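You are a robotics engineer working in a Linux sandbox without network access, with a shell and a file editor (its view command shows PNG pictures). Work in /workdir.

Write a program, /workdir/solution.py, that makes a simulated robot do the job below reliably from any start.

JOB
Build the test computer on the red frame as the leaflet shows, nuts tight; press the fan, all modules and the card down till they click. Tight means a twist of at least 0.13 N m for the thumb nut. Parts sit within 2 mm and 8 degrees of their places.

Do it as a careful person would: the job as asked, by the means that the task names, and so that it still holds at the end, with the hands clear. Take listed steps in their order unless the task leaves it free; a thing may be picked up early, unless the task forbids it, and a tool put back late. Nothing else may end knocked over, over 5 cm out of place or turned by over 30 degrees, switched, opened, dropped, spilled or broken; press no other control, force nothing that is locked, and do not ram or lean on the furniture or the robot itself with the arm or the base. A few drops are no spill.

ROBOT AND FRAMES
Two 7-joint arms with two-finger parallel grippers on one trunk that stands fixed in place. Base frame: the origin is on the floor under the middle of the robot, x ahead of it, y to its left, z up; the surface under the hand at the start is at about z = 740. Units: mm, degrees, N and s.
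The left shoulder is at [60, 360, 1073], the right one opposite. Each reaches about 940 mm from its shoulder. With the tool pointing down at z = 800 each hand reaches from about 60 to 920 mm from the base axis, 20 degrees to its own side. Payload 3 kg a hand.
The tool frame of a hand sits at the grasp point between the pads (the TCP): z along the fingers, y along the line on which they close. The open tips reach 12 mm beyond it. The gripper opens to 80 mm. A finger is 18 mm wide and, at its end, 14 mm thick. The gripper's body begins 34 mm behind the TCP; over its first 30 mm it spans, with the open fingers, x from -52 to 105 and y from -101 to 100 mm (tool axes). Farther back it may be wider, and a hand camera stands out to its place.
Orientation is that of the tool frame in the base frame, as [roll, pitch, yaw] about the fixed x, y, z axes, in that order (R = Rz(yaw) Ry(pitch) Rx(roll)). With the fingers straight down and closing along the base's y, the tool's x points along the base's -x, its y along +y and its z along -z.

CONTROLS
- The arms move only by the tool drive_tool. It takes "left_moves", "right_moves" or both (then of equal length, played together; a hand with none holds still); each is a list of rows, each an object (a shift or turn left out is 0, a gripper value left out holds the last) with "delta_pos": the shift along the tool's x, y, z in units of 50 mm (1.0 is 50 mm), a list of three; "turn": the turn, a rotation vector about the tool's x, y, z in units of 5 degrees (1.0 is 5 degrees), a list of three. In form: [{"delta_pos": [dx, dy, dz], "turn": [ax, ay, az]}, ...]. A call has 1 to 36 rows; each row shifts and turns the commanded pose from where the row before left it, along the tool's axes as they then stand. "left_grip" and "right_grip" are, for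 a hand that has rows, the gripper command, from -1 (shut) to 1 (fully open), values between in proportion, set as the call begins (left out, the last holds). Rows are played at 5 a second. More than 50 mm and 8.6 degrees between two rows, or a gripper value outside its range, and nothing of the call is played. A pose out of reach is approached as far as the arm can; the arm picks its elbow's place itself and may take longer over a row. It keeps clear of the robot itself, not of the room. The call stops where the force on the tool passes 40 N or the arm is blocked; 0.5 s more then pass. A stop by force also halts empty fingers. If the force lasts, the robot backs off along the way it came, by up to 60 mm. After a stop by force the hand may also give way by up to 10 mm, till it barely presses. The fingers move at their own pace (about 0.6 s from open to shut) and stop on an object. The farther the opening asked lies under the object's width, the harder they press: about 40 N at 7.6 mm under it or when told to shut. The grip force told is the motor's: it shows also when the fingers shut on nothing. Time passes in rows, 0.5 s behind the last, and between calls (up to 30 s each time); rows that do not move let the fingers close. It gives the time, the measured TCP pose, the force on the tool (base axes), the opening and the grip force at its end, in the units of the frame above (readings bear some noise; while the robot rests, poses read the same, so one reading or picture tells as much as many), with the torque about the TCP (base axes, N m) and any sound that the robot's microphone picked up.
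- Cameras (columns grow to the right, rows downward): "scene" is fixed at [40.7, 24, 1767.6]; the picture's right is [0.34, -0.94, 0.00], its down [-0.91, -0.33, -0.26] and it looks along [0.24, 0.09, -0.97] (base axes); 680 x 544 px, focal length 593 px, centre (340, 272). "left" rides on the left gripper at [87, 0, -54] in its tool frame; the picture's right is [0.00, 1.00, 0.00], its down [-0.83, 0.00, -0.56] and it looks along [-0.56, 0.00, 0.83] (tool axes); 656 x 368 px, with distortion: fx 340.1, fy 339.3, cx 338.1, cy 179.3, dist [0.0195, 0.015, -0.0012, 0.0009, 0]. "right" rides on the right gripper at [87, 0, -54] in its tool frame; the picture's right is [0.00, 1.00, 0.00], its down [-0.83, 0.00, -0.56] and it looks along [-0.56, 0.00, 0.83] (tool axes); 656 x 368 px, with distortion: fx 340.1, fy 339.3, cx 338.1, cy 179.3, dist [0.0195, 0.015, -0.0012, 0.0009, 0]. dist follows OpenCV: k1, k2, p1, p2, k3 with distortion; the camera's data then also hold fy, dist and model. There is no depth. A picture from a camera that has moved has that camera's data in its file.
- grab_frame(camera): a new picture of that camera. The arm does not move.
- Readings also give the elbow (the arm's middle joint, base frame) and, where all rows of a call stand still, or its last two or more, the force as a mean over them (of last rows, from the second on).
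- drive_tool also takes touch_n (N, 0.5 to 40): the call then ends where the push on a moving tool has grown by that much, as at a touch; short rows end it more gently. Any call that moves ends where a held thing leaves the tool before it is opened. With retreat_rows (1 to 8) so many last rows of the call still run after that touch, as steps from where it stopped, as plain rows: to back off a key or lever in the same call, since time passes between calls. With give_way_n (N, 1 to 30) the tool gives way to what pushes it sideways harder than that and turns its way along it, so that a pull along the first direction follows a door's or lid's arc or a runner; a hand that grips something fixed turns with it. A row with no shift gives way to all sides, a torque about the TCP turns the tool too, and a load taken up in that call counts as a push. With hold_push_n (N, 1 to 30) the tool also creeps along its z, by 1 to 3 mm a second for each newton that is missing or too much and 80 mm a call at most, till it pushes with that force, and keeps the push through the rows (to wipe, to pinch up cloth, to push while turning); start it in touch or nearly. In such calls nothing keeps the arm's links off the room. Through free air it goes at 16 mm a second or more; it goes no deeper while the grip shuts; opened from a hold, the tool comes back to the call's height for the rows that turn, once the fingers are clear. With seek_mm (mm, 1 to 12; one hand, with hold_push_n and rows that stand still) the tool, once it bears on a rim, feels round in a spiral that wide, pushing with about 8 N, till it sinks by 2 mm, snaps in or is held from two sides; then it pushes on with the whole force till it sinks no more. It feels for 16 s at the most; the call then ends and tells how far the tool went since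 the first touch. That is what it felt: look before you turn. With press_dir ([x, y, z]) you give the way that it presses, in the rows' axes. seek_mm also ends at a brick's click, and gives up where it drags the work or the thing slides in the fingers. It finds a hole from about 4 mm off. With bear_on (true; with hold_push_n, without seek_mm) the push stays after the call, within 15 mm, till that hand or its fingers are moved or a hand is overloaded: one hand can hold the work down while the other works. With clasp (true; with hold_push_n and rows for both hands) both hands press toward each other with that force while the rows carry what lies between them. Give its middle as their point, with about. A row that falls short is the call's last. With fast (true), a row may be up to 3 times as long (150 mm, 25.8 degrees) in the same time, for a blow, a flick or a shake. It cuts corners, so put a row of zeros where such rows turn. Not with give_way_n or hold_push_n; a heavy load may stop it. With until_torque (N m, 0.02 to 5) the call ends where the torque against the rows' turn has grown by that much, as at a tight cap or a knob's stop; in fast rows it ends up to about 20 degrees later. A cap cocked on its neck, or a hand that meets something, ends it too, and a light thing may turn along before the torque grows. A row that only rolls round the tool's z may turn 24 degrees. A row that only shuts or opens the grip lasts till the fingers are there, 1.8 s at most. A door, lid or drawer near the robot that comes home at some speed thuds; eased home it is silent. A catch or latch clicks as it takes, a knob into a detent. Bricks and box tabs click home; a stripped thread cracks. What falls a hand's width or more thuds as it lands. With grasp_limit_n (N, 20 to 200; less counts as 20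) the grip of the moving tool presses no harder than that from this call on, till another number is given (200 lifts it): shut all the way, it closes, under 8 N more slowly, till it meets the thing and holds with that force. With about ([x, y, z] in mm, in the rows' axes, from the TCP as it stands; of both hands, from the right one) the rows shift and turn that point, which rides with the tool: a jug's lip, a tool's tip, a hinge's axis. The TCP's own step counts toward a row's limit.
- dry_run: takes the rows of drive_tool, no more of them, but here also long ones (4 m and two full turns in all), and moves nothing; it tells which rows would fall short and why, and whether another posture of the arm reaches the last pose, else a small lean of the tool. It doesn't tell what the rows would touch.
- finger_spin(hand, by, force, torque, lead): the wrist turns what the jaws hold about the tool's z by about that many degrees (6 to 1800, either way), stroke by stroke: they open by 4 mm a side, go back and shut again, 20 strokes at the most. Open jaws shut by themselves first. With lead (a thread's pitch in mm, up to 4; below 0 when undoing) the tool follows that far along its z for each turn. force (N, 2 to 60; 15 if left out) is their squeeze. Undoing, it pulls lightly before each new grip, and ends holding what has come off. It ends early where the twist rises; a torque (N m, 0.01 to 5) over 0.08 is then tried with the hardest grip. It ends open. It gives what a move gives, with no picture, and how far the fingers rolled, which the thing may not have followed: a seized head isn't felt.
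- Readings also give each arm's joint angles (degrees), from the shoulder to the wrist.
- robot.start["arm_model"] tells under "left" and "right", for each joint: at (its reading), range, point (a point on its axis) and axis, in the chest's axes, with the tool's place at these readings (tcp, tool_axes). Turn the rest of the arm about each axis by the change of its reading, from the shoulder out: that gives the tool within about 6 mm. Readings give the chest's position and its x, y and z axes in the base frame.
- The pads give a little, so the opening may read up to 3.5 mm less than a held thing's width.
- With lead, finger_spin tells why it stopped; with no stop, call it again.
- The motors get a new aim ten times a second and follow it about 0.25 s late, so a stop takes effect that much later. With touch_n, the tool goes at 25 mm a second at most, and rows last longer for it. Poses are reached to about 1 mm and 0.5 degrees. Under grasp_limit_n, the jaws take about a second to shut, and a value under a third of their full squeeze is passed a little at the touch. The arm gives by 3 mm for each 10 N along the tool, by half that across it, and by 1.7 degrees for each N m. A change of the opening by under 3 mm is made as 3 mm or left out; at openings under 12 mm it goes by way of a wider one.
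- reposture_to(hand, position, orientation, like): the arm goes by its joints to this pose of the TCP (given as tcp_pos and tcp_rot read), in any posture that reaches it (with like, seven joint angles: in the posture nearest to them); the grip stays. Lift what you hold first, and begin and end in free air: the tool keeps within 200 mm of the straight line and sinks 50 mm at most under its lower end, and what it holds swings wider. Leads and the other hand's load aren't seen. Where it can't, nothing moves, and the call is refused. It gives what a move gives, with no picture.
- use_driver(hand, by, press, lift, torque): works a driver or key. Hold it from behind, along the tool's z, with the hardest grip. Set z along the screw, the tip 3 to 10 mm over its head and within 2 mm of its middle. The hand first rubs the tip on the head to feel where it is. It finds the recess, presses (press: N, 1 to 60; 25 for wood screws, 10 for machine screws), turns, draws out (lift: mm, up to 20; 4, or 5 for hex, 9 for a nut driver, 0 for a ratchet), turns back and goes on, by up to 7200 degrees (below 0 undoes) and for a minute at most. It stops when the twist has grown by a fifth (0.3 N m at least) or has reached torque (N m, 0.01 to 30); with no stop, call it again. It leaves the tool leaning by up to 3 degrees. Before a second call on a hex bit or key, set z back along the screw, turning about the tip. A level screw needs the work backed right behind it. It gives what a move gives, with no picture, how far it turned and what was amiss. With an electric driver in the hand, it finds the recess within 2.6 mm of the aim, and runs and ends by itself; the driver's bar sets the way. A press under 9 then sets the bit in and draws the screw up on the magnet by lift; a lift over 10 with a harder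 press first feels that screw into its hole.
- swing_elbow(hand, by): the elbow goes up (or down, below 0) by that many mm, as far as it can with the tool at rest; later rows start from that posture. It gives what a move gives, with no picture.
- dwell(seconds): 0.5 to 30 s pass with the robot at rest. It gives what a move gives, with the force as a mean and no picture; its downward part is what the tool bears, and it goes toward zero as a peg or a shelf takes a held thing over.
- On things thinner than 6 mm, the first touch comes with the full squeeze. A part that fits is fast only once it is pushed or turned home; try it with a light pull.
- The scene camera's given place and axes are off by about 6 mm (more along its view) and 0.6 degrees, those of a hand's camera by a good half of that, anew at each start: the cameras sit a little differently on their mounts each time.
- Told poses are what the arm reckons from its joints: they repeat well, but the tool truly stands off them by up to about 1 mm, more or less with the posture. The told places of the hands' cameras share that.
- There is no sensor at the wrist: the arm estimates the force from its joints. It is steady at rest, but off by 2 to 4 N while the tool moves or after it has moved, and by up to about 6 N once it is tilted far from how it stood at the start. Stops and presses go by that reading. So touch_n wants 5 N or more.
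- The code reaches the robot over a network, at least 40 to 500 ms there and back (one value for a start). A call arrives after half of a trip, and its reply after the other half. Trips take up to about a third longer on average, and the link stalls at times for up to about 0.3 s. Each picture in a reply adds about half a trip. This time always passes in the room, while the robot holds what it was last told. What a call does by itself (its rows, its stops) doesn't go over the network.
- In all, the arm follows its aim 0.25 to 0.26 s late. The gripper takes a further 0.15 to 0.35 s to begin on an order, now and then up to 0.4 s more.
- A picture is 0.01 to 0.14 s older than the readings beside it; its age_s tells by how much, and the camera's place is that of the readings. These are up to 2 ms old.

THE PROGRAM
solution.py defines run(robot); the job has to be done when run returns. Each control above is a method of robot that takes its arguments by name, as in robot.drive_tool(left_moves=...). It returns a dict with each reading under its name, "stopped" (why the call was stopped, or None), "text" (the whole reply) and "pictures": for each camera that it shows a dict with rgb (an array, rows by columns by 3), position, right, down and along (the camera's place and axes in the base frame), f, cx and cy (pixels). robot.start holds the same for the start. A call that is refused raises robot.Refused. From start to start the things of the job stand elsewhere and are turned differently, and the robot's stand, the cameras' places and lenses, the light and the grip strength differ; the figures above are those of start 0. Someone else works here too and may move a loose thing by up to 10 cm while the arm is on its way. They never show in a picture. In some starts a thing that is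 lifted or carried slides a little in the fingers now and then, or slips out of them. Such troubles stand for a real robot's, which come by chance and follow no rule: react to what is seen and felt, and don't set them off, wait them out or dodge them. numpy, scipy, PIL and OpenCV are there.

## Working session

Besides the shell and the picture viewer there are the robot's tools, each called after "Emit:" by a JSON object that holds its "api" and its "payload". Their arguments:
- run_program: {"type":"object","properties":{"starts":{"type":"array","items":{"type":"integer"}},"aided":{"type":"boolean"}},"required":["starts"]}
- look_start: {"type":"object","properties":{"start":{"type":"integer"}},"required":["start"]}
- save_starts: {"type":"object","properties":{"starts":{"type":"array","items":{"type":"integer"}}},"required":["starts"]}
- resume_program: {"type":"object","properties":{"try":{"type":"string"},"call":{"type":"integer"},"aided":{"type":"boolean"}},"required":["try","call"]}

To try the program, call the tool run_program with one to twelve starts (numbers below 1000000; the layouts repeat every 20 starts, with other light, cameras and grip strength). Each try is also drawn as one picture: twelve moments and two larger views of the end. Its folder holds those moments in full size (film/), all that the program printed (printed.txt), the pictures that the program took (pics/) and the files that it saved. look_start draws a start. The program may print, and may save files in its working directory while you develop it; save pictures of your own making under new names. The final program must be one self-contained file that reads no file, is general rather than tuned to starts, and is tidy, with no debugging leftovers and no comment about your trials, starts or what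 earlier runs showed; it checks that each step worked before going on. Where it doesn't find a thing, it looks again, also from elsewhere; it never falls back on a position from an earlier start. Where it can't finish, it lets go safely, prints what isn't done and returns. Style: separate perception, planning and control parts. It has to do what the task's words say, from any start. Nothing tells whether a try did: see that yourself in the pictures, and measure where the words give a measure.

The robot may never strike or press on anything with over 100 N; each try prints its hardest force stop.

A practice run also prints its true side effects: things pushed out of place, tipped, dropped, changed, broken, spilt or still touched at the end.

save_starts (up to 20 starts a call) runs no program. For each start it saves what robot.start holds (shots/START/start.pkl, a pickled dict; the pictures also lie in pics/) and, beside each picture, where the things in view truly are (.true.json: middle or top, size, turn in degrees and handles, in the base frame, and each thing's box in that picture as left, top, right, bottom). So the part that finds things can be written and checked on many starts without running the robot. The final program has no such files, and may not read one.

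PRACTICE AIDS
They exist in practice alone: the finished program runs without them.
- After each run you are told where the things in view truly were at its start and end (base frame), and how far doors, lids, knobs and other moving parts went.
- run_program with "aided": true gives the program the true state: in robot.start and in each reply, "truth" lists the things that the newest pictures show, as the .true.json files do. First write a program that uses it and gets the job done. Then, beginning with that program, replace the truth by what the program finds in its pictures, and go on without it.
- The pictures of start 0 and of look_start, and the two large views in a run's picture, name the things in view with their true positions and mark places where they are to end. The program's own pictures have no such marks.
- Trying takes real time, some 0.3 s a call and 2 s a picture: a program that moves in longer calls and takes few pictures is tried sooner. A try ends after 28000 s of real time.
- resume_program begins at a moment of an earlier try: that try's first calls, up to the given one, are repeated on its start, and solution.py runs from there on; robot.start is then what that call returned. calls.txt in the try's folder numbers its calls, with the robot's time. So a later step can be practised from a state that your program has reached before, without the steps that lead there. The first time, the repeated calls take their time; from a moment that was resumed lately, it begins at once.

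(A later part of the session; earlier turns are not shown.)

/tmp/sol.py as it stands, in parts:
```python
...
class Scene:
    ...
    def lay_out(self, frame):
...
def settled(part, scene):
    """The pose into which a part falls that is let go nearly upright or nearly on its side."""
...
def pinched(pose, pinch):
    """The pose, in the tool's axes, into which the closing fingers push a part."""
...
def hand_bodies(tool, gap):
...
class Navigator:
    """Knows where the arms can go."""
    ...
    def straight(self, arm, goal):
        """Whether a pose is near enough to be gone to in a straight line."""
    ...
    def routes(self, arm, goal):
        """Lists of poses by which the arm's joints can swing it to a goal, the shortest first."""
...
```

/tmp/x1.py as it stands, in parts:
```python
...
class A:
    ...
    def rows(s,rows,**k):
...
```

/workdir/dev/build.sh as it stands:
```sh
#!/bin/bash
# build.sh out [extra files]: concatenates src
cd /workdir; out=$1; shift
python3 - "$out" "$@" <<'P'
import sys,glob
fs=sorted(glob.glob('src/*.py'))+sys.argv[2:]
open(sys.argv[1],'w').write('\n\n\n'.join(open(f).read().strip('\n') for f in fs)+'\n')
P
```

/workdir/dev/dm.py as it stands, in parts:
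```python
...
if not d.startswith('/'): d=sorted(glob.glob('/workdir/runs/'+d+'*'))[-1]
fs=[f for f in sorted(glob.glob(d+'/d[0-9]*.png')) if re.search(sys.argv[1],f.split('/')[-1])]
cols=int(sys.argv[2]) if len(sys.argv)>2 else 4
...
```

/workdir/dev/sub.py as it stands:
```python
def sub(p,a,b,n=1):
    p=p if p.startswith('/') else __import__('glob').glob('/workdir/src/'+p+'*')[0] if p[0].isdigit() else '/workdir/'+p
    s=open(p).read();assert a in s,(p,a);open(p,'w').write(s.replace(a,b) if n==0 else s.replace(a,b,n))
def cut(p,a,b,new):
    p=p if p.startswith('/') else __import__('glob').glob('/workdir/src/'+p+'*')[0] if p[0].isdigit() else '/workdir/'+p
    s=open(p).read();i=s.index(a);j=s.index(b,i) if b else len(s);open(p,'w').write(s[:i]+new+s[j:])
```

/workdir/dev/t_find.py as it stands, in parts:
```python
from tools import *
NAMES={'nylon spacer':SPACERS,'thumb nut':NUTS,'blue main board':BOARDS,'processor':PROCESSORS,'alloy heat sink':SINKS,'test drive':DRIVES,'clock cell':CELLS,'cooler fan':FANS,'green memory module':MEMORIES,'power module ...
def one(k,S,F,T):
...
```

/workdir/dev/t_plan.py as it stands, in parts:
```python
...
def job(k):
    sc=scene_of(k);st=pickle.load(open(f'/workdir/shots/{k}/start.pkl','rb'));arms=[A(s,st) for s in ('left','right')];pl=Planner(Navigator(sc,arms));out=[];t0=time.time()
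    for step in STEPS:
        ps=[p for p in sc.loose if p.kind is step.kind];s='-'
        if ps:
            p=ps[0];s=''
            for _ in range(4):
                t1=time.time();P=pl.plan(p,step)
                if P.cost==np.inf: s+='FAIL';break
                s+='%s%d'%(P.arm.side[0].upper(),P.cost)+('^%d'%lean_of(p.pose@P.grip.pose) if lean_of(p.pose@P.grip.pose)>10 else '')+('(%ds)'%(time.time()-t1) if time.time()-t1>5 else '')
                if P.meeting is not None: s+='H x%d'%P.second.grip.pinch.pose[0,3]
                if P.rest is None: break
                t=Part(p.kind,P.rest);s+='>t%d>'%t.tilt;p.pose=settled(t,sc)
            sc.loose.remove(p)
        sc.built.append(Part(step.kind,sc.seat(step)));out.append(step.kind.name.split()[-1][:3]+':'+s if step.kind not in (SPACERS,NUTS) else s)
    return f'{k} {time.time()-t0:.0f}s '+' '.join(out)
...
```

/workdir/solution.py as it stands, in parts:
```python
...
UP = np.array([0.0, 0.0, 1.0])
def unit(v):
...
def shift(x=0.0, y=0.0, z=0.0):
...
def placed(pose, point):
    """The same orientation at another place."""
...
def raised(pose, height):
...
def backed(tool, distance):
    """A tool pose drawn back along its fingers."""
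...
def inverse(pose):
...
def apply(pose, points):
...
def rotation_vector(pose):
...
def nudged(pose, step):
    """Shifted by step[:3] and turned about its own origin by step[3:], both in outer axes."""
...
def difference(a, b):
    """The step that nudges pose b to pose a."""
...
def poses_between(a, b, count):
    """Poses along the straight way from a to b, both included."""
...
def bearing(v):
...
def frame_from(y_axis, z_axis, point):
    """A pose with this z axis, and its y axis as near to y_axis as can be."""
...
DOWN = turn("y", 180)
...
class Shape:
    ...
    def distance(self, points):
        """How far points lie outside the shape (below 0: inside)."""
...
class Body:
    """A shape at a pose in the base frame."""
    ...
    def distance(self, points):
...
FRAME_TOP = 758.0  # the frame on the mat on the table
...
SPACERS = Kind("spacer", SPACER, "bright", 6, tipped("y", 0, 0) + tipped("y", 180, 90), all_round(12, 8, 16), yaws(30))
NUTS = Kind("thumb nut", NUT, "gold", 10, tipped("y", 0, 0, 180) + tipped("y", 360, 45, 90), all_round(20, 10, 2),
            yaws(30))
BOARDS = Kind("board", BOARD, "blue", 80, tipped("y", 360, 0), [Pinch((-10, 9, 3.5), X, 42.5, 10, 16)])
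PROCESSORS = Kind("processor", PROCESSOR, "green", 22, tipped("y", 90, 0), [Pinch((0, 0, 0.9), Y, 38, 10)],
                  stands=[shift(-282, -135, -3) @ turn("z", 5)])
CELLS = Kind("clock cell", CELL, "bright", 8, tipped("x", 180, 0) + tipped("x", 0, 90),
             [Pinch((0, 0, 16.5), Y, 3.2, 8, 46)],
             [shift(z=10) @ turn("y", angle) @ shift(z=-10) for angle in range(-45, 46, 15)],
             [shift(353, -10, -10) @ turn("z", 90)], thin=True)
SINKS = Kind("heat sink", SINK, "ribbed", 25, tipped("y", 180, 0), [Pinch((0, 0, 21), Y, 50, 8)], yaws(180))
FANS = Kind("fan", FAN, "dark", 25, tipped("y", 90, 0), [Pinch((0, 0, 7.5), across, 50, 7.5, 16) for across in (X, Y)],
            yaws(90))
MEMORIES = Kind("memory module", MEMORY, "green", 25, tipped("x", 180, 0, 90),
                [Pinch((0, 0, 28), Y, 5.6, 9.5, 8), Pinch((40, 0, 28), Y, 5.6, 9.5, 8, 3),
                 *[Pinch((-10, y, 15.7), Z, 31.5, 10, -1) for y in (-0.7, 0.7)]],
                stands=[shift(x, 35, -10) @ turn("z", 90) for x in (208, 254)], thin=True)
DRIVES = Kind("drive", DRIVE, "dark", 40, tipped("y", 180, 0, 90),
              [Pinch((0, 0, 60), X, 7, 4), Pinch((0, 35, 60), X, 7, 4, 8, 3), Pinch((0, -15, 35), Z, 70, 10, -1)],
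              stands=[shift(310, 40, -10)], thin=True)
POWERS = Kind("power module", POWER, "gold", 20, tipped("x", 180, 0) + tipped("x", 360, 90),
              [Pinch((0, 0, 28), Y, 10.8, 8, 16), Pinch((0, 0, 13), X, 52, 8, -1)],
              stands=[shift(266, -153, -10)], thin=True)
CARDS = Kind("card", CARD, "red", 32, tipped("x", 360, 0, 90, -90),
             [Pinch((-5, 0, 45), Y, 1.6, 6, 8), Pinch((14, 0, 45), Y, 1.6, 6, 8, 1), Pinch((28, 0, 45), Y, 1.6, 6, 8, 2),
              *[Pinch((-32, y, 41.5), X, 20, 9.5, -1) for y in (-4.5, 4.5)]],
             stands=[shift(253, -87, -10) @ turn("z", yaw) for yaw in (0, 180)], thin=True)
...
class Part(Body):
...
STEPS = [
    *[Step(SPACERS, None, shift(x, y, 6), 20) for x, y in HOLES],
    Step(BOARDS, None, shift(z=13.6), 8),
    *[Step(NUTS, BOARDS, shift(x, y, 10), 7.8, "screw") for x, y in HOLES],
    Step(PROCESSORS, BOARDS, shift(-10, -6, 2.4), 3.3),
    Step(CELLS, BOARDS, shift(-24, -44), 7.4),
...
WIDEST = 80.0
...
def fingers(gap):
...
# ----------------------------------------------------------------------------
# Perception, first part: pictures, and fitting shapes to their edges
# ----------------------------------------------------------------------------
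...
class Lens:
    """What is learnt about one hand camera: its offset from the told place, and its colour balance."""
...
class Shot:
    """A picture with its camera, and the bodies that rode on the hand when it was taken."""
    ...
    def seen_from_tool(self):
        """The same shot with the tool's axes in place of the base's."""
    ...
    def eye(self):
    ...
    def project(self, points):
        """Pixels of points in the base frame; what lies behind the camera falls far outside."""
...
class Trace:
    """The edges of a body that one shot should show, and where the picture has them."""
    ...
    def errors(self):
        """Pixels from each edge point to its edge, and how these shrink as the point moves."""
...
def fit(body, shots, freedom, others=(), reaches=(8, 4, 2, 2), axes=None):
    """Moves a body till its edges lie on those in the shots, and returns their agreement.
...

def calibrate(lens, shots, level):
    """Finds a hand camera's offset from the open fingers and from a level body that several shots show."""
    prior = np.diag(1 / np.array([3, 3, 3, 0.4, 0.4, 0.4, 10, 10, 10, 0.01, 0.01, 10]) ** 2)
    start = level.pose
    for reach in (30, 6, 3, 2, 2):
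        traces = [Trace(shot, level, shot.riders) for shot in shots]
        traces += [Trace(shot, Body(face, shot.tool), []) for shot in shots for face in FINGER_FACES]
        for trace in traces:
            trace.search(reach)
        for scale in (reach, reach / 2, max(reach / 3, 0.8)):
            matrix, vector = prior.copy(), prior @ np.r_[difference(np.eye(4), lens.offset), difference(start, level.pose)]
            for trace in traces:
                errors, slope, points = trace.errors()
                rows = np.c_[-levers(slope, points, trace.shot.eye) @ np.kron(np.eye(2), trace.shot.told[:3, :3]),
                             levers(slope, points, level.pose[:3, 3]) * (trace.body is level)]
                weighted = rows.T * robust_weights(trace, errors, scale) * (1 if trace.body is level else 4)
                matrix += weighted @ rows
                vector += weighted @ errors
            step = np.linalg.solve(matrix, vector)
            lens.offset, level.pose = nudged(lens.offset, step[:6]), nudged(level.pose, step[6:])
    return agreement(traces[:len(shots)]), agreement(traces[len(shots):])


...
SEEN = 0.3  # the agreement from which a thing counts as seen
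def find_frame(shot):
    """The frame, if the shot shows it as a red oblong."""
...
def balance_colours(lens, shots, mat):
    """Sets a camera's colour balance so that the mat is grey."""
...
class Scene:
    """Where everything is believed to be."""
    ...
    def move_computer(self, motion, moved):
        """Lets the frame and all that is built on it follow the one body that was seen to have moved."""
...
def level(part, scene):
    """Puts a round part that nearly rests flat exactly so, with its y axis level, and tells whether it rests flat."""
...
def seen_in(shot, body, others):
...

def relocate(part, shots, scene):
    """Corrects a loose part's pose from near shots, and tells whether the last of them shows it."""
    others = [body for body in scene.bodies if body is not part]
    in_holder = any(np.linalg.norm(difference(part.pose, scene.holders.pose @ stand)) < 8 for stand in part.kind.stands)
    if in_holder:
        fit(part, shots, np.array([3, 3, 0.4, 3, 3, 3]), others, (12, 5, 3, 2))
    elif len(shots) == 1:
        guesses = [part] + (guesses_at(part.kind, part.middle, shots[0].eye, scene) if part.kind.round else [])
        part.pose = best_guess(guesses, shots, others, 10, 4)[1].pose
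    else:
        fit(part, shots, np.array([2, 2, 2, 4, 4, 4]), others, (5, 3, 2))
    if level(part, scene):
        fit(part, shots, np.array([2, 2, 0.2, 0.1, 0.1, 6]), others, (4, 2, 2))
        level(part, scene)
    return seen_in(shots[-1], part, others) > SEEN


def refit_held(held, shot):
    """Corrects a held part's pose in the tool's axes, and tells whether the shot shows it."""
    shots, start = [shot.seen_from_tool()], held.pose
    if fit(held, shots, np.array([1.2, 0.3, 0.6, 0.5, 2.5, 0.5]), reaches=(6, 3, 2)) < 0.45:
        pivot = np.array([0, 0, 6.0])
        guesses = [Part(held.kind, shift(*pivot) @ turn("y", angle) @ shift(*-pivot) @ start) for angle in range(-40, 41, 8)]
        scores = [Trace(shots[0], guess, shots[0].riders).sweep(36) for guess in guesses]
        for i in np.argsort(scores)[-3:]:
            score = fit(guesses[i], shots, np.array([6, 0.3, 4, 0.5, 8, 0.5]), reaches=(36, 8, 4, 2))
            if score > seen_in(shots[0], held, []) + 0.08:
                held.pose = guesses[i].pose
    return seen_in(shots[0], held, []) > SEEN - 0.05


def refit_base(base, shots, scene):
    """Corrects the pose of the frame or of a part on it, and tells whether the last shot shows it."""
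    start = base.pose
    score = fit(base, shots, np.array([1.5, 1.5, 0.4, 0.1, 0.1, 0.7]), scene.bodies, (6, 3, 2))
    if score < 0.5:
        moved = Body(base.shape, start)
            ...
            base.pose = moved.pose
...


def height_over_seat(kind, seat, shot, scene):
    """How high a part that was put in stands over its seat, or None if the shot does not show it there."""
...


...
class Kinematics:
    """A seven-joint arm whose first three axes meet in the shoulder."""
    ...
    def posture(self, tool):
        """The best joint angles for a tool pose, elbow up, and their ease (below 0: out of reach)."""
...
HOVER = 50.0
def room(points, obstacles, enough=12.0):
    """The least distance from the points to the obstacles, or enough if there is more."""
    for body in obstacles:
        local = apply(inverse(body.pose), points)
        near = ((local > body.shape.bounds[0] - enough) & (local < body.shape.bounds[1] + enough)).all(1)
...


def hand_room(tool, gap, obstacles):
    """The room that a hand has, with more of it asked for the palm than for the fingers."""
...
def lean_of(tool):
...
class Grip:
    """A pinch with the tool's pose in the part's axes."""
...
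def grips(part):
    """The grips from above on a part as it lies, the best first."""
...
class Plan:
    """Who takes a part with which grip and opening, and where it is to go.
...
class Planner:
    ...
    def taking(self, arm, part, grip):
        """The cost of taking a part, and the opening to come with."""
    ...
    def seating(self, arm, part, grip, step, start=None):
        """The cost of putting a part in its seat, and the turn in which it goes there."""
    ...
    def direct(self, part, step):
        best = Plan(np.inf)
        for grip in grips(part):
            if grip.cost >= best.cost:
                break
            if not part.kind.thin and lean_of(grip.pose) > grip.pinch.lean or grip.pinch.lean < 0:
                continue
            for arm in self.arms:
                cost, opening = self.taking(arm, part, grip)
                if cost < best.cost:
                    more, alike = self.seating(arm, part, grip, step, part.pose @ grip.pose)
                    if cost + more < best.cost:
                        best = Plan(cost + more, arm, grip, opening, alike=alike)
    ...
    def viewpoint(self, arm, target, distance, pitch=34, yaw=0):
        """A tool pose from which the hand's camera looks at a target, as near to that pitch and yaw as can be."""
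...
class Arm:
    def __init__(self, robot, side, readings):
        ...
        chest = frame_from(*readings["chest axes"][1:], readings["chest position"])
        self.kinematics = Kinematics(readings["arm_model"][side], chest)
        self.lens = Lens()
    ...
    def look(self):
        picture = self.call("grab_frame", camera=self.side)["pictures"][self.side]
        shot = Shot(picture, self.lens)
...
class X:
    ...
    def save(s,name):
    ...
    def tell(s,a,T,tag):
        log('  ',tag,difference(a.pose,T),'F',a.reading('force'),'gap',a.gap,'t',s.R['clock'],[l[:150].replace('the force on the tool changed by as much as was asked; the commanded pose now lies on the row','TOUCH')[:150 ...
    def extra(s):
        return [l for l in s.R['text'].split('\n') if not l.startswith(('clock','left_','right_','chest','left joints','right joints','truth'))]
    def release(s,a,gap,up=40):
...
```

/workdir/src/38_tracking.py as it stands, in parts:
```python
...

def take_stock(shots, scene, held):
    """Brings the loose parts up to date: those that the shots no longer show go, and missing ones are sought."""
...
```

```bash
cd /workdir && dev/py - <<'E'
from sub import *
cut('55','    for body in obstacles:\n        local','def hand_room','''    middle = points.mean(0)
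    reach = np.sqrt(((points - middle) ** 2).sum(1).max())
    for body in obstacles:
        low, high = body.shape.bounds + [[-enough], [enough]]
        inward = inverse(body.pose)
        if np.linalg.norm(np.clip(apply(inward, middle), low, high) - apply(inward, middle)) < reach:
            local = apply(inward, points)
            for axis in (2, 1, 0):
                local = local[(local[:, axis] > low[axis]) & (local[:, axis] < high[axis])]
            if len(local):
                enough = min(enough, body.shape.distance(local).min())
    return enough


''')
sub('56','''        for grip in grips(part):
            if grip.cost >= best.cost - 0.5:
                break
            if min(lean_of(alike @ grip.pose) for alike in part.kind.alike) <= grip.pinch.lean:
                for arm in self.arms:
                    cost, opening = self.taking(arm, part, grip)
                    if cost < best.cost - 0.2:
                        cost += self.seating(arm, grip, step, part.pose @ grip.pose, part)[0]
                        best = min(best, Plan(cost, arm, grip, opening), key=lambda plan: plan.cost)
''','''        usable = [grip for grip in grips(part)
                  if min(lean_of(alike @ grip.pose) for alike in part.kind.alike) <= grip.pinch.lean]
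        for tried, grip in enumerate(usable):
            if grip.cost + 0.02 * tried >= best.cost - 0.3:
                break
            for arm in self.arms:
                cost, opening = self.taking(arm, part, grip)
                if cost < best.cost - 0.2:
                    cost += self.seating(arm, grip, step, part.pose @ grip.pose, part)[0]
                    best = min(best, Plan(cost, arm, grip, opening), key=lambda plan: plan.cost)
''')
E
cat > src/60_arm.py <<'E'
# ----------------------------------------------------------------------------
# Control, first part: one arm with its gripper and camera, and its travels
# ----------------------------------------------------------------------------

PARKING = {"left": placed(DOWN, (330, 620, 1030)), "right": placed(DOWN, (330, -620, 1030))}


class Trouble(Exception):
    """Something did not go as planned."""


class Arm:
    def __init__(self, robot, side, readings):
        self.robot, self.side, self.readings = robot, side, readings
        chest = frame_from(*readings["chest axes"][1:], readings["chest position"])
        self.kinematics = Kinematics(readings["arm_model"][side], chest)
        self.lens = Lens()
        self.mount = inverse(self.pose) @ Shot(readings["pictures"][side], self.lens).told
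        self.held = self.pinch = None  # the part in the fingers, posed in the tool's axes, and how it is held
        self.parked = self.clicked = False

    def reading(self, name):
        return np.array(self.readings[f"{self.side}_{name}"], float)

    @property
    def pose(self):
        pose = shift(*self.reading("tcp_pos"))
        pose[:3, :3] = Rotation.from_euler("xyz", self.reading("tcp_rot"), degrees=True).as_matrix()
        return pose

    @property
    def angles(self):
        return self.reading("joint angles")

    @property
    def gap(self):
        return float(self.reading("finger_gap"))

    @property
    def grip(self):
        return Grip(self.pinch, inverse(self.held.pose), 0)

    def call(self, control, **arguments):
        try:
            reply = getattr(self.robot, control)(**arguments)
        except self.robot.Refused as refusal:
            raise Trouble(f"{control} was refused: {refusal}") from refusal
        self.readings.update(reply)
        self.clicked |= any(line.startswith("heard") and ("snap" in line or "click" in line)
                            for line in reply["text"].splitlines())
        return reply

    def drive(self, rows, gap=None, **options):
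        """Plays rows, and tells whether nothing stopped them."""
        if gap is not None:
            options[f"{self.side}_grip"] = float(np.clip(gap / 40 - 1, -1, 1))
        return not any(self.call("drive_tool", **{f"{self.side}_moves": rows[i:i + 36]}, **options)["stopped"]
                       for i in range(0, len(rows), 36))

    def rows_to(self, goal, stride=40.0):
        """Rows along a straight line from where the tool stands."""
        step = difference(goal, self.pose)
        count = int(max(np.linalg.norm(step[:3]) / stride, np.linalg.norm(step[3:]) / 7)) + 1
        poses = poses_between(self.pose, goal, count)
        moves = [inverse(a) @ b for a, b in zip(poses, poses[1:])]
        return [{"delta_pos": (move[:3, 3] / 50).tolist(), "turn": (rotation_vector(move) / 5).tolist()}
                for move in moves]

    def glide(self, goal, stride=40.0, **options):
        """Goes straight toward a pose, and tells whether nothing stopped the tool."""
        return self.drive(self.rows_to(goal, stride) + [{}], **options)

    def move(self, goal, stride=40.0, **options):
        """Goes straight to a pose through what should be free air."""
        if np.linalg.norm(difference(goal, self.pose)) > 2 or options.get("gap") is not None:
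            if not self.glide(goal, stride, **options) or np.linalg.norm(difference(goal, self.pose)) > 8:
                raise Trouble(f"the {self.side} hand was stopped on its way")

    def settle(self, goal, within=0.35):
        """Corrects the pose in small steps, as the joints stick a little."""
        for _ in range(6):
            error = difference(goal, self.pose)
            across = np.linalg.norm((error[:3] @ goal[:3, :3])[:2])
            if across < within and np.linalg.norm(error[:3]) < 1.0 and np.linalg.norm(error[3:]) < 0.6:
                return
            large = np.linalg.norm(error[:3]) > 1.5 or np.linalg.norm(error[3:]) > 1.0
            self.glide(nudged(self.pose, error * (1.0 if large else 0.6)))
            within += 0.04

    def swing(self, goal):
        """Goes by the joints to a pose in free air, ending in its best posture; tells whether there was a way."""
        try:
            reply = self.call("reposture_to", hand=self.side, position=goal[:3, 3].tolist(),
                              orientation=Rotation.from_matrix(goal[:3, :3]).as_euler("xyz", degrees=True).tolist(),
                              like=self.kinematics.posture(goal)[0].tolist())
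        except Trouble:
            return False
        if reply["stopped"]:
            raise Trouble(f"the {self.side} arm was stopped in its swing")
        return True

    def set_gap(self, gap):
        self.drive([{}], gap=gap)

    def let_go(self, gap):
        self.set_gap(gap)
        self.held = self.pinch = None

    def look(self):
        picture = self.call("grab_frame", camera=self.side)["pictures"][self.side]
        shot = Shot(picture, self.lens)
        shot.tool = shot.told @ inverse(self.mount)
        shot.riders = [Body(fingers(round(self.gap)), shot.tool)]
        return shot


class Pilot:
    """Takes one hand at a time from place to place, with the other out of its way."""

    def __init__(self, navigator):
        self.navigator = navigator

    def go(self, arm, goal, gap=None):
        for other in self.navigator.arms:
            if other is not arm:
                self.park(other)
        self.travel(arm, goal, gap)

    def park(self, arm):
        if not arm.parked:
            self.travel(arm, PARKING[arm.side])
            arm.parked = True

    def travel(self, arm, goal, gap=None):
        arm.parked = False
        if not self.navigator.straight(arm, goal):
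            arm.move(self.navigator.perch(arm, arm.pose))
            perch = self.navigator.perch(arm, goal)
            for route in self.navigator.routes(arm, perch):
                if all(arm.swing(station) for station in route):
                    break
            else:
                raise Trouble(f"the {self.side} arm found no way")
        arm.move(goal, gap=gap)
E
sed -i 's/f"the {self.side} arm found no way"/f"the {arm.side} arm found no way"/' src/60_arm.py
cat > src/65_survey.py <<'E'
# ----------------------------------------------------------------------------
# Control, second part: looking round
# ----------------------------------------------------------------------------

class Surveyor:
    def __init__(self, pilot):
        self.pilot, self.navigator = pilot, pilot.navigator
        self.scene, self.arms = self.navigator.scene, self.navigator.arms

    def views(self, arm, *views):
        """Shots of targets, each given with a distance and perhaps a pitch and a yaw, as far as the arm can take them."""
        shots = []
        for view in views:
            tool = self.navigator.viewpoint(arm, *view)
            if tool is not None:
                self.pilot.go(arm, tool, None if arm.held or arm.gap > WIDEST - 1 else WIDEST)
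                shots.append(arm.look())
                if arm.held:
                    shots[-1].riders.append(Body(arm.held.shape, shots[-1].tool @ arm.held.pose))
        return shots

    def nearest_arm(self, point):
        return min(self.arms, key=lambda arm: np.linalg.norm(point - arm.kinematics.shoulder)
                   + 120 * arm.parked + 200 * bool(arm.held))

    def seek_frame(self, targets):
        """The frame and a shot of it from high up."""
        for target in targets:
            for shot in self.views(self.nearest_arm(target), (target, 460)):
                frame = find_frame(shot)
                if frame is not None:
                    return frame, shot
        raise Trouble("the red frame was not found")

    def mat_views(self, side, yaw=0):
        """Views that cover the left (-1) or the right (1) half of the mat and the table round it."""
        return [(apply(self.scene.mat.pose, (28 + side * x, y, -10)), 330, 34, yaw)
                for x, y in ((0, -30 - 80 * side), (270, -115), (270, 45))]

    def survey(self):
        """Finds the frame, calibrates both hand cameras on it, and finds the parts."""
        frame, high = self.seek_frame(np.array([(x, y, 740.0) for x in (520, 400, 640) for y in (30, -150, 250)]))
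        self.scene.lay_out(frame)
        shots = []
        for arm in sorted(self.arms, key=lambda arm: arm.parked):
            side = 1 if arm.side == "right" else -1
            own = [high] if high.lens is arm.lens else []
            own += self.views(arm, (apply(frame.pose, (28, 0, 0)), 240, 10, 80 * side), *self.mat_views(side))
            balance_colours(arm.lens, own, self.scene.mat)
            if min(calibrate(arm.lens, own, frame)) < SEEN:
                raise Trouble(f"the {arm.side} camera could not be calibrated")
            shots += own
        self.scene.lay_out(frame)
        self.take_stock(shots)

    def take_stock(self, shots):
        if shots:
            take_stock(shots, self.scene, [arm.held for arm in self.arms if arm.held])

    def look_round(self, point):
        """Takes stock of what lies round a point, as seen from two sides."""
        point = np.r_[point[:2], FRAME_TOP]
        arm = self.nearest_arm(point)
        self.take_stock(self.views(arm, (point, 280), (point, 260, 20, 80 if arm.side == "right" else -80)))

    def search(self, kind, yaw):
        """Looks over the whole table till a part of this kind is found."""
        for arm in sorted(self.arms, key=lambda arm: arm.parked):
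            side = 1 if arm.side == "right" else -1
            self.take_stock(self.views(arm, *self.mat_views(side, side * yaw)))
            if any(part.kind is kind for part in self.scene.loose):
                return

    def find_computer(self):
        """Finds the frame again when it is not where it was."""
        before = self.scene.frame.pose
        frame, _ = self.seek_frame([apply(before, (28 + x, 0, 0)) for x in (0, -80, 80)])
        self.scene.move_computer(frame.pose @ inverse(before), None)
E
cat > src/70_handling.py <<'E'
# ----------------------------------------------------------------------------
# Control, third part: taking a part, setting it down and handing it over
# ----------------------------------------------------------------------------

class Lost(Trouble):
    """A part is not where it was thought to be; it should be sought round these points."""

    def __init__(self, message, *points):
        super().__init__(message)
        self.points = points


class Handler:
    def __init__(self, pilot, planner):
        self.pilot, self.planner, self.scene = pilot, planner, planner.scene

    def take(self, part, plan):
        """Picks a part up, unless a near look shows that the plan no longer suits it; tells whether it did."""
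        arm, grip, expected = plan.arm, plan.grip, part.pose
        cost = self.planner.taking(arm, part, grip)[0]
        try:
            self.pilot.go(arm, backed(part.pose @ grip.pose, HOVER), plan.opening)
            self.confirm(part, arm.look(), True)
            if (np.linalg.norm(difference(part.pose, expected)) > 10
                    or self.planner.taking(arm, part, grip)[0] > cost + 2):
                return False
            arm.move(backed(part.pose @ grip.pose, 14), touch_n=10)
            self.confirm(part, arm.look(), False)
            self.close_on(arm, part, grip)
        except Trouble:
            self.planner.failed.append(expected @ grip.pose)
            raise
        self.scene.loose.remove(part)
        arm.move(raised(arm.pose, 22), stride=5, touch_n=25)
        return True

    def confirm(self, part, shot, anew):
        before = Part(part.kind, part.pose)
        if not relocate(part, shot, self.scene, anew):
            self.scene.loose.remove(part)
            self.scene.missed.append(before)
            raise Lost(f"the {part.kind.name} is not where it was seen", before.middle)

    @staticmethod
    def close_on(arm, part, grip):
        """Comes the last bit, feeling for anything in the way, and shuts the fingers on a part."""
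        goal, opening = part.pose @ grip.pose, arm.gap
        if np.linalg.norm(difference(backed(goal, 14), arm.pose)) > 1.5:
            arm.move(backed(goal, 12), touch_n=10)
        if arm.glide(goal, stride=5, touch_n=8):
            arm.settle(goal, 0.5)
        elif np.linalg.norm(difference(goal, arm.pose)[:3]) < 2.5:
            arm.glide(backed(arm.pose, 0.7))
        else:
            arm.move(backed(arm.pose, 25))
            raise Lost(f"something is in the way to the {part.kind.name}", part.middle)
        part.shots = []
        arm.set_gap(0)
        if not -3.6 < arm.gap - grip.pinch.width < 1.5:
            arm.set_gap(opening)
            arm.move(backed(arm.pose, 25))
            raise Lost(f"the fingers missed the {part.kind.name}", part.middle)
        arm.held, arm.pinch = Part(part.kind, pinched(inverse(arm.pose) @ part.pose, grip.pinch)), grip.pinch
        arm.taken_at = part.middle

    @staticmethod
    def watch(arm):
        """A shot that shows the held part, whose pose in the hand is corrected by it."""
        shot, kind = arm.look(), arm.held.kind
        felt = -3.6 < arm.gap - arm.pinch.width < 1.5
        if not (refit_held(arm.held, shot) or arm.gap > 2) or not felt and arm.gap < 1:
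            arm.held = arm.pinch = None
            raise Lost(f"the {kind.name} is no longer in the hand", arm.pose[:3, 3], arm.taken_at)
        shot.riders.append(Body(kind.shape, shot.tool @ arm.held.pose))
        return shot

    def set_down(self, arm, rest):
        """Lets the held part go where it touches the mat in this pose."""
        self.pilot.go(arm, raised(rest @ arm.grip.pose, 25))
        self.watch(arm)
        arm.glide(raised(rest @ arm.grip.pose, -2), stride=4, touch_n=6)
        part = Part(arm.held.kind, arm.pose @ arm.held.pose)
        arm.let_go(arm.grip.openings[1])
        part.pose = settled(part, self.scene)
        self.scene.loose.append(part)
        arm.move(raised(arm.pose, 25), stride=10)

    def hand_over(self, giver, meeting, second):
        """The other hand takes the held part in the air."""
        taker, grip = second.arm, second.grip
        self.pilot.go(giver, meeting @ giver.grip.pose)
        self.watch(giver)
        part, shots = Part(giver.held.kind, giver.pose @ giver.held.pose), []
        self.pilot.travel(taker, backed(part.pose @ grip.pose, 2 * HOVER), second.opening)
        for back, leeway in ((HOVER, 4), (14, 1.5)):
            taker.move(backed(part.pose @ grip.pose, back), touch_n=12)
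            shots.append(taker.look())
            if fit(part, shots, np.full(6, leeway), hand_bodies(giver.pose, giver.gap), (12, 5, 3, 2)) < SEEN - 0.1:
                taker.move(backed(taker.pose, 2 * HOVER - back))
                raise Trouble(f"the {part.kind.name} is not seen in the other hand")
        self.close_on(taker, part, grip)
        giver.let_go(giver.grip.openings[1])
        giver.move(backed(giver.pose, 20), stride=8)
        giver.move(backed(giver.pose, 2 * HOVER - 20))
        self.pilot.park(giver)
E
cat > src/75_fitting.py <<'E'
# ----------------------------------------------------------------------------
# Control, fourth part: putting a held part in its seat and making it fast
# ----------------------------------------------------------------------------

HUNT = [(0, 0), (1, 0), (-1, 0), (0, 0), (0, 0.9), (0, -0.9), (0, 0), (1.8, 0), (-1.8, 0),
        (0, 0), (1, 0.9), (-1, -0.9), (0, 0), (1, -0.9), (-1, 0.9)]
PITCH = 0.7  # of the studs' thread
TWIST = 0.22  # N m, well over what counts as tight
STROKE = 288


class Fitter:
    def __init__(self, handler):
        self.handler, self.pilot, self.planner, self.scene = handler, handler.pilot, handler.planner, handler.scene

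    def put(self, arm, step):
        """Puts the held part in, makes it fast, lets it go, and checks it by eye."""
        cost, alike = self.planner.seating(arm, arm.grip, step, arm.pose)
        if cost == np.inf:
            raise Trouble(f"the {step.kind.name} cannot be put in as it is held")
        self.enter(arm, step, alike)
        if step.fastening == "screw":
            self.screw(arm, step)
        elif step.fastening == "click":
            self.press(arm, step, alike)
        elif self.left_to_go(arm, step) > 1.5:
            self.push(arm, step, 25)
        self.leave(arm, step, alike)

    def goal(self, arm, step, alike, height=0.0):
        return raised(self.scene.seat(step) @ alike @ arm.grip.pose, height)

    def left_to_go(self, arm, step):
        """How high the held part stands over its seat."""
        middle = step.kind.shape.bounds.mean(0)
        return float(apply(arm.pose @ arm.held.pose, middle)[2] - apply(self.scene.seat(step), middle)[2])

    def sight(self, arm, step, shots):
        """Looks at the held part and at what it is to go on."""
        shots = [*shots, self.handler.watch(arm)]
        base = self.scene.base(step)
        if not refit_base(self.scene.base(STEPS[-1]) if step.base else base, shots, self.scene):
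            raise Astray("the computer is not where it was")
        return shots

    def push(self, arm, step, force, stride=2.0, beyond=None):
        """Goes straight down till the part is pressed with this force."""
        way = self.left_to_go(arm, step) + (0.3 * force + 1.5 if beyond is None else beyond)
        arm.drive(arm.rows_to(raised(arm.pose, -way), stride), touch_n=force)

    def enter(self, arm, step, alike):
        """Brings the part into the mouth of its seat, trying close beside it where it meets a rim."""
        self.pilot.go(arm, self.goal(arm, step, alike, step.mouth + 45))
        shots = self.sight(arm, step, [])
        for tried, (x, y) in enumerate(HUNT):
            if (x, y) == (0, 0):
                arm.move(self.goal(arm, step, alike, step.mouth + 5), stride=20, touch_n=20)
                shots = self.sight(arm, step, shots if tried == 0 else [])
            goal = self.goal(arm, step, alike, step.mouth + 3)
            along = unit(np.cross(goal[:3, 1], -UP))
            arm.settle(shift(*x * along + y * goal[:3, 1]) @ goal)
            self.push(arm, step, 14)
            if self.left_to_go(arm, step) < max(step.mouth - 2.4, 1.7):
                return
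            arm.move(raised(arm.pose, 4))
        arm.move(raised(arm.pose, 30))
        raise Trouble(f"the {step.kind.name} does not go in")

    def press(self, arm, step, alike):
        """Presses the part down over its middle, harder and harder, till it clicks."""
        central = step.kind.pinches[0]
        if arm.pinch.cost > 0:
            part, release = Part(step.kind, arm.pose @ arm.held.pose), arm.grip.release
            arm.set_gap(release)
            arm.move(shift(*apply(part.pose, central.pose[:3, 3]) - apply(part.pose, arm.pinch.pose[:3, 3])) @ arm.pose,
                     stride=10, touch_n=15)
            arm.set_gap(0)
            arm.held, arm.pinch = Part(step.kind, inverse(arm.pose) @ part.pose), central
        arm.clicked = False
        for force, stride in ((26, 2), (38, 2), (38, 4), (38, 7)):
            self.push(arm, step, force, stride, 0.3 * force + 4 * stride)
            if arm.clicked:
                return
        arm.move(raised(arm.pose, step.mouth + 20), stride=5)
        raise Trouble(f"the {step.kind.name} does not click")

    def screw(self, arm, step):
        """Runs the nut down its stud in long strokes of the wrist, then tightens it."""
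        nut, width = apply(arm.pose @ arm.held.pose, (0, 0, 0)), arm.pinch.width
        spare = self.left_to_go(arm, step)

        def upright(height):
            return arm.rows_to(frame_from(arm.pose[:3, 1], -UP, nut + height * UP))

        def roll(angle):
            count = int(abs(angle) / 24.01) + 1
            return [{"turn": [0, 0, angle / count / 5]}] * count

        arm.let_go(width + 5.5)
        height = 11.0
        for _ in range(int((min(spare, 4.6) - 0.8) / PITCH * 360 / STROKE)):
            back = arm.kinematics.high[6] - 30 - arm.angles[6]
            if not arm.drive([{}] + upright(height) + roll(-back), gap=width + 5.5):
                raise Trouble("the fingers caught on something at the nut")
            arm.settle(frame_from(arm.pose[:3, 1], -UP, nut + height * UP), 0.6)
            if not arm.drive([{}, {}] + roll(STROKE), gap=width - 3, until_torque=0.35):
                break
            height -= PITCH * STROKE / 360
        arm.drive([{}] + upright(height) + roll(arm.angles[6]), gap=width + 5.5)
        for _ in range(3):
            reply = arm.call("finger_spin", hand=arm.side, by=1080, lead=PITCH, torque=TWIST)
            if "torque asked" in str(reply["stopped"]) + reply["text"]:
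                return
        raise Trouble("the nut does not get tight")

    def leave(self, arm, step, alike):
        """Lets the part go, and looks whether it sits in its seat."""
        if arm.held:
            arm.let_go(arm.grip.release)
        arm.move(raised(arm.pose, 15), stride=5, touch_n=25)
        arm.move(raised(arm.pose, 35))
        shot = arm.look()
        part = Part(step.kind, self.scene.seat(step) @ alike)
        self.scene.built.append(part)
        refit_base(self.scene.base(STEPS[-1]), [shot], self.scene)
        self.scene.built.remove(part)
        height = height_over_seat(step.kind, part.pose, shot, self.scene)
        if height is None or height > 2:
            raise Lost(f"the {step.kind.name} does not sit in its seat", part.middle)
        self.scene.built.append(part)


class Astray(Trouble):
    """The frame has been moved."""
E
cat > src/80_job.py <<'E'
# ----------------------------------------------------------------------------
# The job
# ----------------------------------------------------------------------------

class Builder:
    def __init__(self, robot):
        readings = dict(robot.start)
        self.arms = [Arm(robot, side, readings) for side in ("right", "left")]
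        self.scene = Scene()
        navigator = Navigator(self.scene, self.arms)
        self.pilot, self.planner = Pilot(navigator), Planner(navigator)
        self.surveyor, self.handler = Surveyor(self.pilot), Handler(self.pilot, self.planner)
        self.fitter = Fitter(self.handler)

    def build(self):
        steps = list(STEPS)
        try:
            self.surveyor.survey()
            while steps:
                self.do(steps[0])
                steps.pop(0)
        except Trouble as trouble:
            print(f"Stopped: {trouble}. Not put in: {', '.join(step.kind.name for step in steps)}.")
        self.finish()

    def do(self, step):
        """Goes on with a step, whatever happens on the way, till its part is in or the tries are used up."""
        self.planner.failed, cause = [], None
        for attempt in range(14):
            try:
                self.recover(cause)
                cause = None
                if self.advance(step, attempt):
                    return
            except Trouble as trouble:
                cause = trouble
        raise cause or Trouble(f"the {step.kind.name} could not be brought to its seat")

    def advance(self, step, attempt):
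        """Takes the next action toward a step, and tells whether that finished it."""
        arm = next((arm for arm in self.arms if arm.held), None)
        if arm is None:
            part, plan = self.choose(step, attempt)
            arm = plan.arm
            if not self.handler.take(part, plan):
                return False
            if plan.rest is not None:
                self.handler.set_down(arm, plan.rest)
                return False
            if plan.meeting is not None:
                self.handler.hand_over(arm, plan.meeting, plan.second)
                arm = plan.second.arm
        self.fitter.put(arm, step)
        return True

    def choose(self, step, attempt):
        """The part to use for a step, and the plan for it."""
        if not any(part.kind is step.kind for part in self.scene.loose):
            self.surveyor.search(step.kind, 30 * (attempt % 4))
        seat, best = self.scene.seat(step)[:3, 3], (np.inf, None, None)
        parts = [part for part in self.scene.loose if part.kind is step.kind]
        for part in sorted(parts, key=lambda part: np.linalg.norm(part.middle - seat) + 500 * (part.tilt > 20)):
            plan = self.planner.plan(part, step)
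            best = min(best, (plan.cost + 10 * max(0.55 - part.score, 0), part, plan), key=lambda entry: entry[0])
            if best[0] < 4:
                break
        if best[1] is None:
            raise Lost(f"no {step.kind.name} is in sight and within reach", *[part.middle for part in parts])
        return best[1:]

    def recover(self, trouble):
        """Looks again at what a trouble has put in doubt."""
        if isinstance(trouble, Astray):
            self.surveyor.find_computer()
        elif isinstance(trouble, Lost):
            for point in trouble.points:
                self.surveyor.look_round(point)
                if len(self.scene.loose) + len(self.scene.built) == len(STEPS):
                    break

    def finish(self):
        for arm in self.arms:
            self.pilot.park(arm)


def run(robot):
    Builder(robot).build()
E
cat > dev/hooks.py <<'E'
# ---- dev hooks (not in the final program) ----
import pickle,time,traceback,os
from PIL import Image
LOG=open('log.txt','w');G=dict(calls=0,n=0,t0=time.time(),depth=0)
np.set_printoptions(precision=1,suppress=True,linewidth=200)
def log(*a): print('%4d %4.0f'%(G['calls'],G['R']['clock']),' '*G['depth'],*a,file=LOG,flush=True)
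NAMES={'nylon spacer':SPACERS,'thumb nut':NUTS,'blue main board':BOARDS,'processor':PROCESSORS,'alloy heat sink':SINKS,'test drive':DRIVES,'clock cell':CELLS,'cooler fan':FANS,'green memory module':MEMORIES,'power module':POWERS,'network card':CARDS}
def truth(part):
    t=[x for x in G['R'].get('truth') or [] if NAMES.get(x['name']) is getattr(part,'kind',0)]
    if not t: return ''
    t=min(t,key=lambda x:np.linalg.norm(np.array(x['centre'])-part.middle));return 'TRUE%s t%s y%s'%(np.array(t['centre'])-part.middle,t['tilt'],t['yaw'])
def draw(shot,bodies,others=(),zoom=(480,320),pad=25):
    T=[Trace(shot,b,list(others)+list(bodies)+shot.riders) for b in bodies]
    px=np.concatenate([shot.project(apply(t.body.pose,t.local)) for t in T])
    if len(px): lo=np.maximum(px.min(0)-pad,0).astype(int);hi=np.minimum(px.max(0)+pad,shot.size).astype(int)
    else: lo,hi=np.zeros(2,int),shot.size
    zoom=min(zoom[0]/(hi-lo)[0],zoom[1]/(hi-lo)[1])
    im=(np.clip(shot.raw*shot.lens.balance,0,1)**0.75*255).astype('uint8')[lo[1]:hi[1],lo[0]:hi[0]]
    im=cv2.resize(im,None,fx=zoom,fy=zoom,interpolation=cv2.INTER_CUBIC)
    for t in T:
        if not len(t.local): continue
        t.search(2);e=t.errors()[0];p=(shot.project(apply(t.body.pose,t.local))-lo+0.5)*zoom-0.5
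        for q,ee,w,wo in zip(p,e,t.weight,t.worth):
            cv2.circle(im,(int(round(q[0])),int(round(q[1]))),1,(0,255,0) if abs(ee)<1 and w>0.3*wo else (255,0,255),-1 if wo>0.5 else 1)
    return im
def show(tag,shot,bodies,others=(),**k):
    Image.fromarray(draw(shot,bodies,others,**k)).save('d%04d_%s.jpg'%(G['calls'],tag.replace(' ','')),quality=88)
def nm(b): return b.kind.name.split()[-1] if hasattr(b,'kind') else 'frame'
class Count:
    def __init__(s,r,start): s.r=r;s.start=start;s.Refused=r.Refused
    def __getattr__(s,n):
        def f(**k):
            G['calls']+=1
            try: r=getattr(s.r,n)(**k)
            except s.r.Refused as e: log('REFUSED',n,str(e)[:150]);raise
            ex=[l for l in r['text'].split('\n') if not l.startswith(('clock','left_','right_','chest','left joints','right joints','truth','stops so far')) and 'by as much as was asked' not in l and n!='grab_frame']
            G['R'].update(r)
            if ex: log('!',n,[l[:130] for l in ex])
            return r
        return f
def around_(owner,name):
    def deco(h):
        f=owner[name] if isinstance(owner,dict) else getattr(owner,name)
        static=not isinstance(owner,dict) and isinstance(owner.__dict__[name],staticmethod)
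        w=lambda *a,**k:h(f,*a,**k)
        if isinstance(owner,dict): owner[name]=w
        else: setattr(owner,name,staticmethod(w) if static else w)
    return deco
GL=globals()
@around_(GL,'calibrate')
def _(f,lens,shots,level):
    r=f(lens,shots,level);log('calib %.2f %.2f'%r,difference(lens.offset,np.eye(4)),level.pose[:3,3],'%.2f'%bearing(level.pose[:3,0]),len(shots));return r
@around_(GL,'take_stock')
def _(f,shots,scene,held):
    dump('stock%04d'%G['calls'],(shots,scene,held));old=list(scene.loose);f(shots,scene,held)
    log('stock -',[nm(p) for p in old if p not in scene.loose],'+',' '.join('%s(%d,%d t%d s%d)'%(nm(p),*p.middle[:2],p.tilt,p.score*100) for p in scene.loose if p not in old),'n',len(scene.loose)+len(scene.built)+len(held))
@around_(GL,'relocate')
def _(f,part,shot,scene,anew=True):
    if DUMP: dump('reloc%04d'%G['calls'],(part,shot,scene,anew))
    p=part.pose;r=f(part,shot,scene,anew);log('reloc',nm(part),'%.2f'%seen_in(shot,part,scene.bodies),difference(part.pose,p),'t%d'%part.tilt,truth(part));show('r_'+nm(part),shot,[part],scene.bodies);return r
@around_(GL,'refit_held')
def _(f,held,shot):
    if DUMP: dump('held%04d'%G['calls'],(held,shot))
    p=held.pose;r=f(held,shot);h=shot.seen_from_tool();log('held %.2f'%seen_in(h,held,[]),difference(held.pose,p),held.pose[:3,3]);show('h_'+nm(held),h,[held]);return r
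@around_(GL,'refit_base')
def _(f,base,shots,scene):
    if DUMP: dump('base%04d'%G['calls'],(base,shots,scene))
    p=base.pose;r=f(base,shots,scene);d=difference(base.pose,p);log('base',nm(base),'%.2f'%seen_in(shots[-1],base,scene.bodies),d[[0,1,2,5]],'total',difference(scene.frame.pose,scene.mat.pose)[[0,1,2,5]]);show('b_'+nm(base),shots[-1],[base],scene.bodies,zoom=(800,450));return r
@around_(GL,'height_over_seat')
def _(f,kind,seat,shot,scene):
    if DUMP: dump('seat%04d'%G['calls'],(kind,seat,shot,scene))
    r=f(kind,seat,shot,scene);p=Part(kind,raised(seat,r or 0));log('over seat',r and round(r,1),'%.2f'%seen_in(shot,p,scene.bodies),truth(Part(kind,seat)));show('s_'+nm(p),shot,[p],scene.bodies);return r
@around_(Handler,'take')
def _(f,s,part,plan):
    t=part.pose@plan.grip.pose;log('take',nm(part),part.middle,'t%d'%part.tilt,plan.arm.side,'cost %.1f lean %d open %d'%(plan.cost,lean_of(t),plan.opening),'rest'*(plan.rest is not None),'handover'*(plan.meeting is not None));return f(s,part,plan)
@around_(Handler,'close_on')
def _(f,arm,part,grip):
    try: return f(arm,part,grip)
    finally: log('closed gap',arm.gap,difference(arm.pose,part.pose@grip.pose)[:3],'F',arm.reading('force'))
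@around_(Fitter,'push')
def _(f,s,arm,step,force,*a):
    p=arm.pose;f(s,arm,step,force,*a);log('push',force,*a[:1],'left %.1f'%s.left_to_go(arm,step),'drift',difference(arm.pose,p)[:2],'F',arm.reading('force'),'gap',arm.gap)
@around_(Fitter,'screw')
def _(f,s,arm,step):
    if SCREW: return f(s,arm,step)
@around_(Fitter,'leave')
def _(f,s,arm,step,alike):
    try: f(s,arm,step,alike)
    except Lost:
        if SCREW or step.kind is not NUTS: raise
        s.scene.built.append(Part(NUTS,raised(s.scene.seat(step),4.4)))
@around_(Builder,'advance')
def _(f,s,step,attempt):
    try: return f(s,step,attempt)
    except Trouble as t: log('TROUBLE',type(t).__name__,t);raise
@around_(Builder,'recover')
def _(f,s,t):
    try: return f(s,t)
    except Trouble as t: log('TROUBLE in recovery',t);raise
class P(pickle.Pickler):
    def persistent_id(s,o):
        if isinstance(o,(Kind,Shape,Pinch)):
            return IDS.get(id(o))
    def reducer_override(s,o):
        if isinstance(o,Shot):
            d=dict(o.__dict__);d['raw']=(d['raw']*255+.5).astype('uint8') if d['raw'].dtype!=np.uint8 else d['raw'];return (dict,(dict(d,_cls='Shot'),))
        if isinstance(o,(Body,Lens,Scene,Shape)): return (dict,(dict(o.__dict__,_cls=type(o).__name__),))
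        return NotImplemented
OBJ={k:v for k,v in GL.items() if isinstance(v,(Kind,Shape))};IDS={id(v):k for k,v in OBJ.items()}
def dump(name,o):
    import gzip
    with gzip.open(name+'.pk','wb',1) as f: P(f).dump(o)
def load(path):
    import gzip
    u=pickle.Unpickler.__new__(type('U',(pickle.Unpickler,),{'persistent_load':lambda s,k:OBJ[k]}));u.__init__(gzip.open(path));memo={}
    def fix(o):
        if id(o) in memo: return memo[id(o)][0]
        if isinstance(o,dict) and '_cls' in o:
            n=object.__new__(GL[o['_cls']]);memo[id(o)]=n,o;n.__dict__.update({k:fix(v) for k,v in o.items() if k!='_cls'})
            if isinstance(n,Shot): n.raw=n.raw.astype(np.float32)/255
            return n
        return type(o)(map(fix,o)) if isinstance(o,(list,tuple)) else o
    return fix(u.load())
@around_(Builder,'do')
def _(f,s,step):
    i=STEPS.index(step)
    if i<G.get('first',0) or i>LAST or i in SKIP: return
    for p in s.scene.loose: p.shots=[]
    dump('state%02d'%i,(i,G['calls'],s.scene,[(a.lens,a.mount,a.parked) for a in s.arms],[G['R'][k] for k in KEEP]))
    log('=== step',i,step.kind.name,'real %d'%(time.time()-G['t0']));G['depth']=1
    try: return f(s,step)
    finally: G['depth']=0
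KEEP=['arm_model']
@around_(Surveyor,'survey')
def _(f,s):
    if not RESUME: return f(s)
    G['first'],G['calls'],sc,A,_=load(RESUME);s.scene.__dict__.update(sc.__dict__)
    for a,(l,m,p) in zip(s.arms,A): a.lens,a.mount,a.parked=l,m,p
def run(robot):
    st=dict(robot.start)
    if RESUME:
        st=pickle.load(open(os.path.dirname(RESUME)+'/start.pkl','rb'));pics=st['pictures'];st.update(robot.start);st['pictures']=pics
    pickle.dump(st,open('start.pkl','wb'));G['R']=dict(st)
    try:
        b=Builder(Count(robot,st));G['b']=b;b.build();log('END real %d'%(time.time()-G['t0']))
    except Exception: log(traceback.format_exc());raise
E
cat > dev/mk <<'E'
#!/bin/bash
# mk [SCREW=0] [LAST=4] [SKIP=5,6] [RESUME=runs/x/stateNN.pk] [DUMP=0] [EXTRA=file]: builds solution.py with the dev hooks
cd /workdir; SCREW=1;LAST=99;SKIP=;RESUME=;DUMP=1;EXTRA=
for a in "$@"; do eval "$a"; done
[ -n "$RESUME" ] && RESUME=$(realpath $RESUME)
echo "SCREW=$SCREW;LAST=$LAST;SKIP=[$SKIP];RESUME='$RESUME';DUMP=$DUMP" > /tmp/flags.py
dev/build.sh solution.py /tmp/flags.py dev/hooks.py $EXTRA; python3 -m pyflakes solution.py 2>/dev/null | grep -i undefined; python3 -c "import ast;ast.parse(open('solution.py').read())"
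E
chmod +x dev/mk; dev/py - <<'E'
from sub import *
sub('60','''        self.parked = self.clicked = False''','''        self.taken_at = None
        self.parked = self.clicked = False''')
sub('dev/dm.py',"/d[0-9]*.png","/d[0-9]*.jpg")
E
dev/mk SCREW=0; cd /tmp && python3 -c "
import sys;sys.path.insert(0,'/workdir');import solution"; python3 -m pyflakes --version
```

```text
python3.13: No module named pyflakes
```

Emit:
{"api": "run_program", "payload": {"starts": [6], "aided": true}}

```text
start 6: the program ran to its end; ended at 472 s after 236 calls; force stops 0; side effects: rig board is still touched; picture: runs/020_start6/film.png
truly, at the start (base frame, mm): nylon spacer middle [422.0, 153.0, 754.0], turned 45.0 degrees; nylon spacer middle [450.0, 383.0, 746.0], turned -5.0 degrees; nylon spacer middle [322.0, 216.0, 746.0], turned -70.0 degrees; nylon spacer middle [401.0, -111.0, 754.0], turned 40.0 degrees; blue main board middle [549.0, 252.0, 770.0], turned -90.0 degrees; processor middle [391.0, 310.0, 757.0], turned -85.0 degrees; alloy heat sink middle [355.0, 85.0, 763.0], turned 25.0 degrees; test drive middle [566.0, -282.0, 783.0], turned -90.0 degrees; clock cell middle [516.0, -325.0, 758.0], turned 0.0 degrees; thumb nut middle [322.0, -294.0, 749.0], turned -103.0 degrees; thumb nut middle [323.0, -48.0, 747.0], turned -51.0 degrees; thumb nut middle [381.0, 168.0, 755.0], turned 143.0 degrees; thumb nut middle [352.0, -135.0, 755.0], turned -147.0 degrees; cooler fan middle [637.0, -345.0, 757.0], turned -5.0 degrees; green memory module middle [561.0, -180.0, 764.0], turned 0.0 degrees; green memory module middle [561.0, -226.0, 764.0], turned 0.0 degrees
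truly, at the end (base frame, mm): nylon spacer middle [603.0, 106.0, 764.0], turned 51.0 degrees; nylon spacer middle [448.0, -50.0, 764.0], turned 2.0 degrees; nylon spacer middle [447.0, 106.0, 764.0], turned -73.0 degrees; nylon spacer middle [604.0, -51.0, 764.0], turned 50.0 degrees; blue main board middle [337.0, 630.0, 1030.0], turned 90.0 degrees; processor middle [391.0, 310.0, 757.0], turned -85.0 degrees; alloy heat sink middle [355.0, 85.0, 763.0], turned 25.0 degrees; test drive middle [566.0, -282.0, 783.0], turned -90.0 degrees; clock cell middle [516.0, -325.0, 758.0], turned 0.0 degrees; thumb nut middle [322.0, -294.0, 749.0], turned -103.0 degrees; thumb nut middle [323.0, -48.0, 747.0], turned -51.0 degrees; thumb nut middle [381.0, 168.0, 755.0], turned 143.0 degrees; thumb nut middle [352.0, -135.0, 755.0], turned -147.0 degrees; cooler fan middle [637.0, -345.0, 757.0], turned -5.0 degrees; green memory module middle [561.0, -180.0, 764.0], turned 0.0 degrees; green memory module middle [561.0, -226.0, 764.0], turned 0.0 degrees
Stopped: the computer is not where it was. Not put in: board, thumb nut, thumb nut, thumb nut, thumb nut, processor, clock cell, heat sink, fan, memory module, memory module, drive, card, power module.
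```

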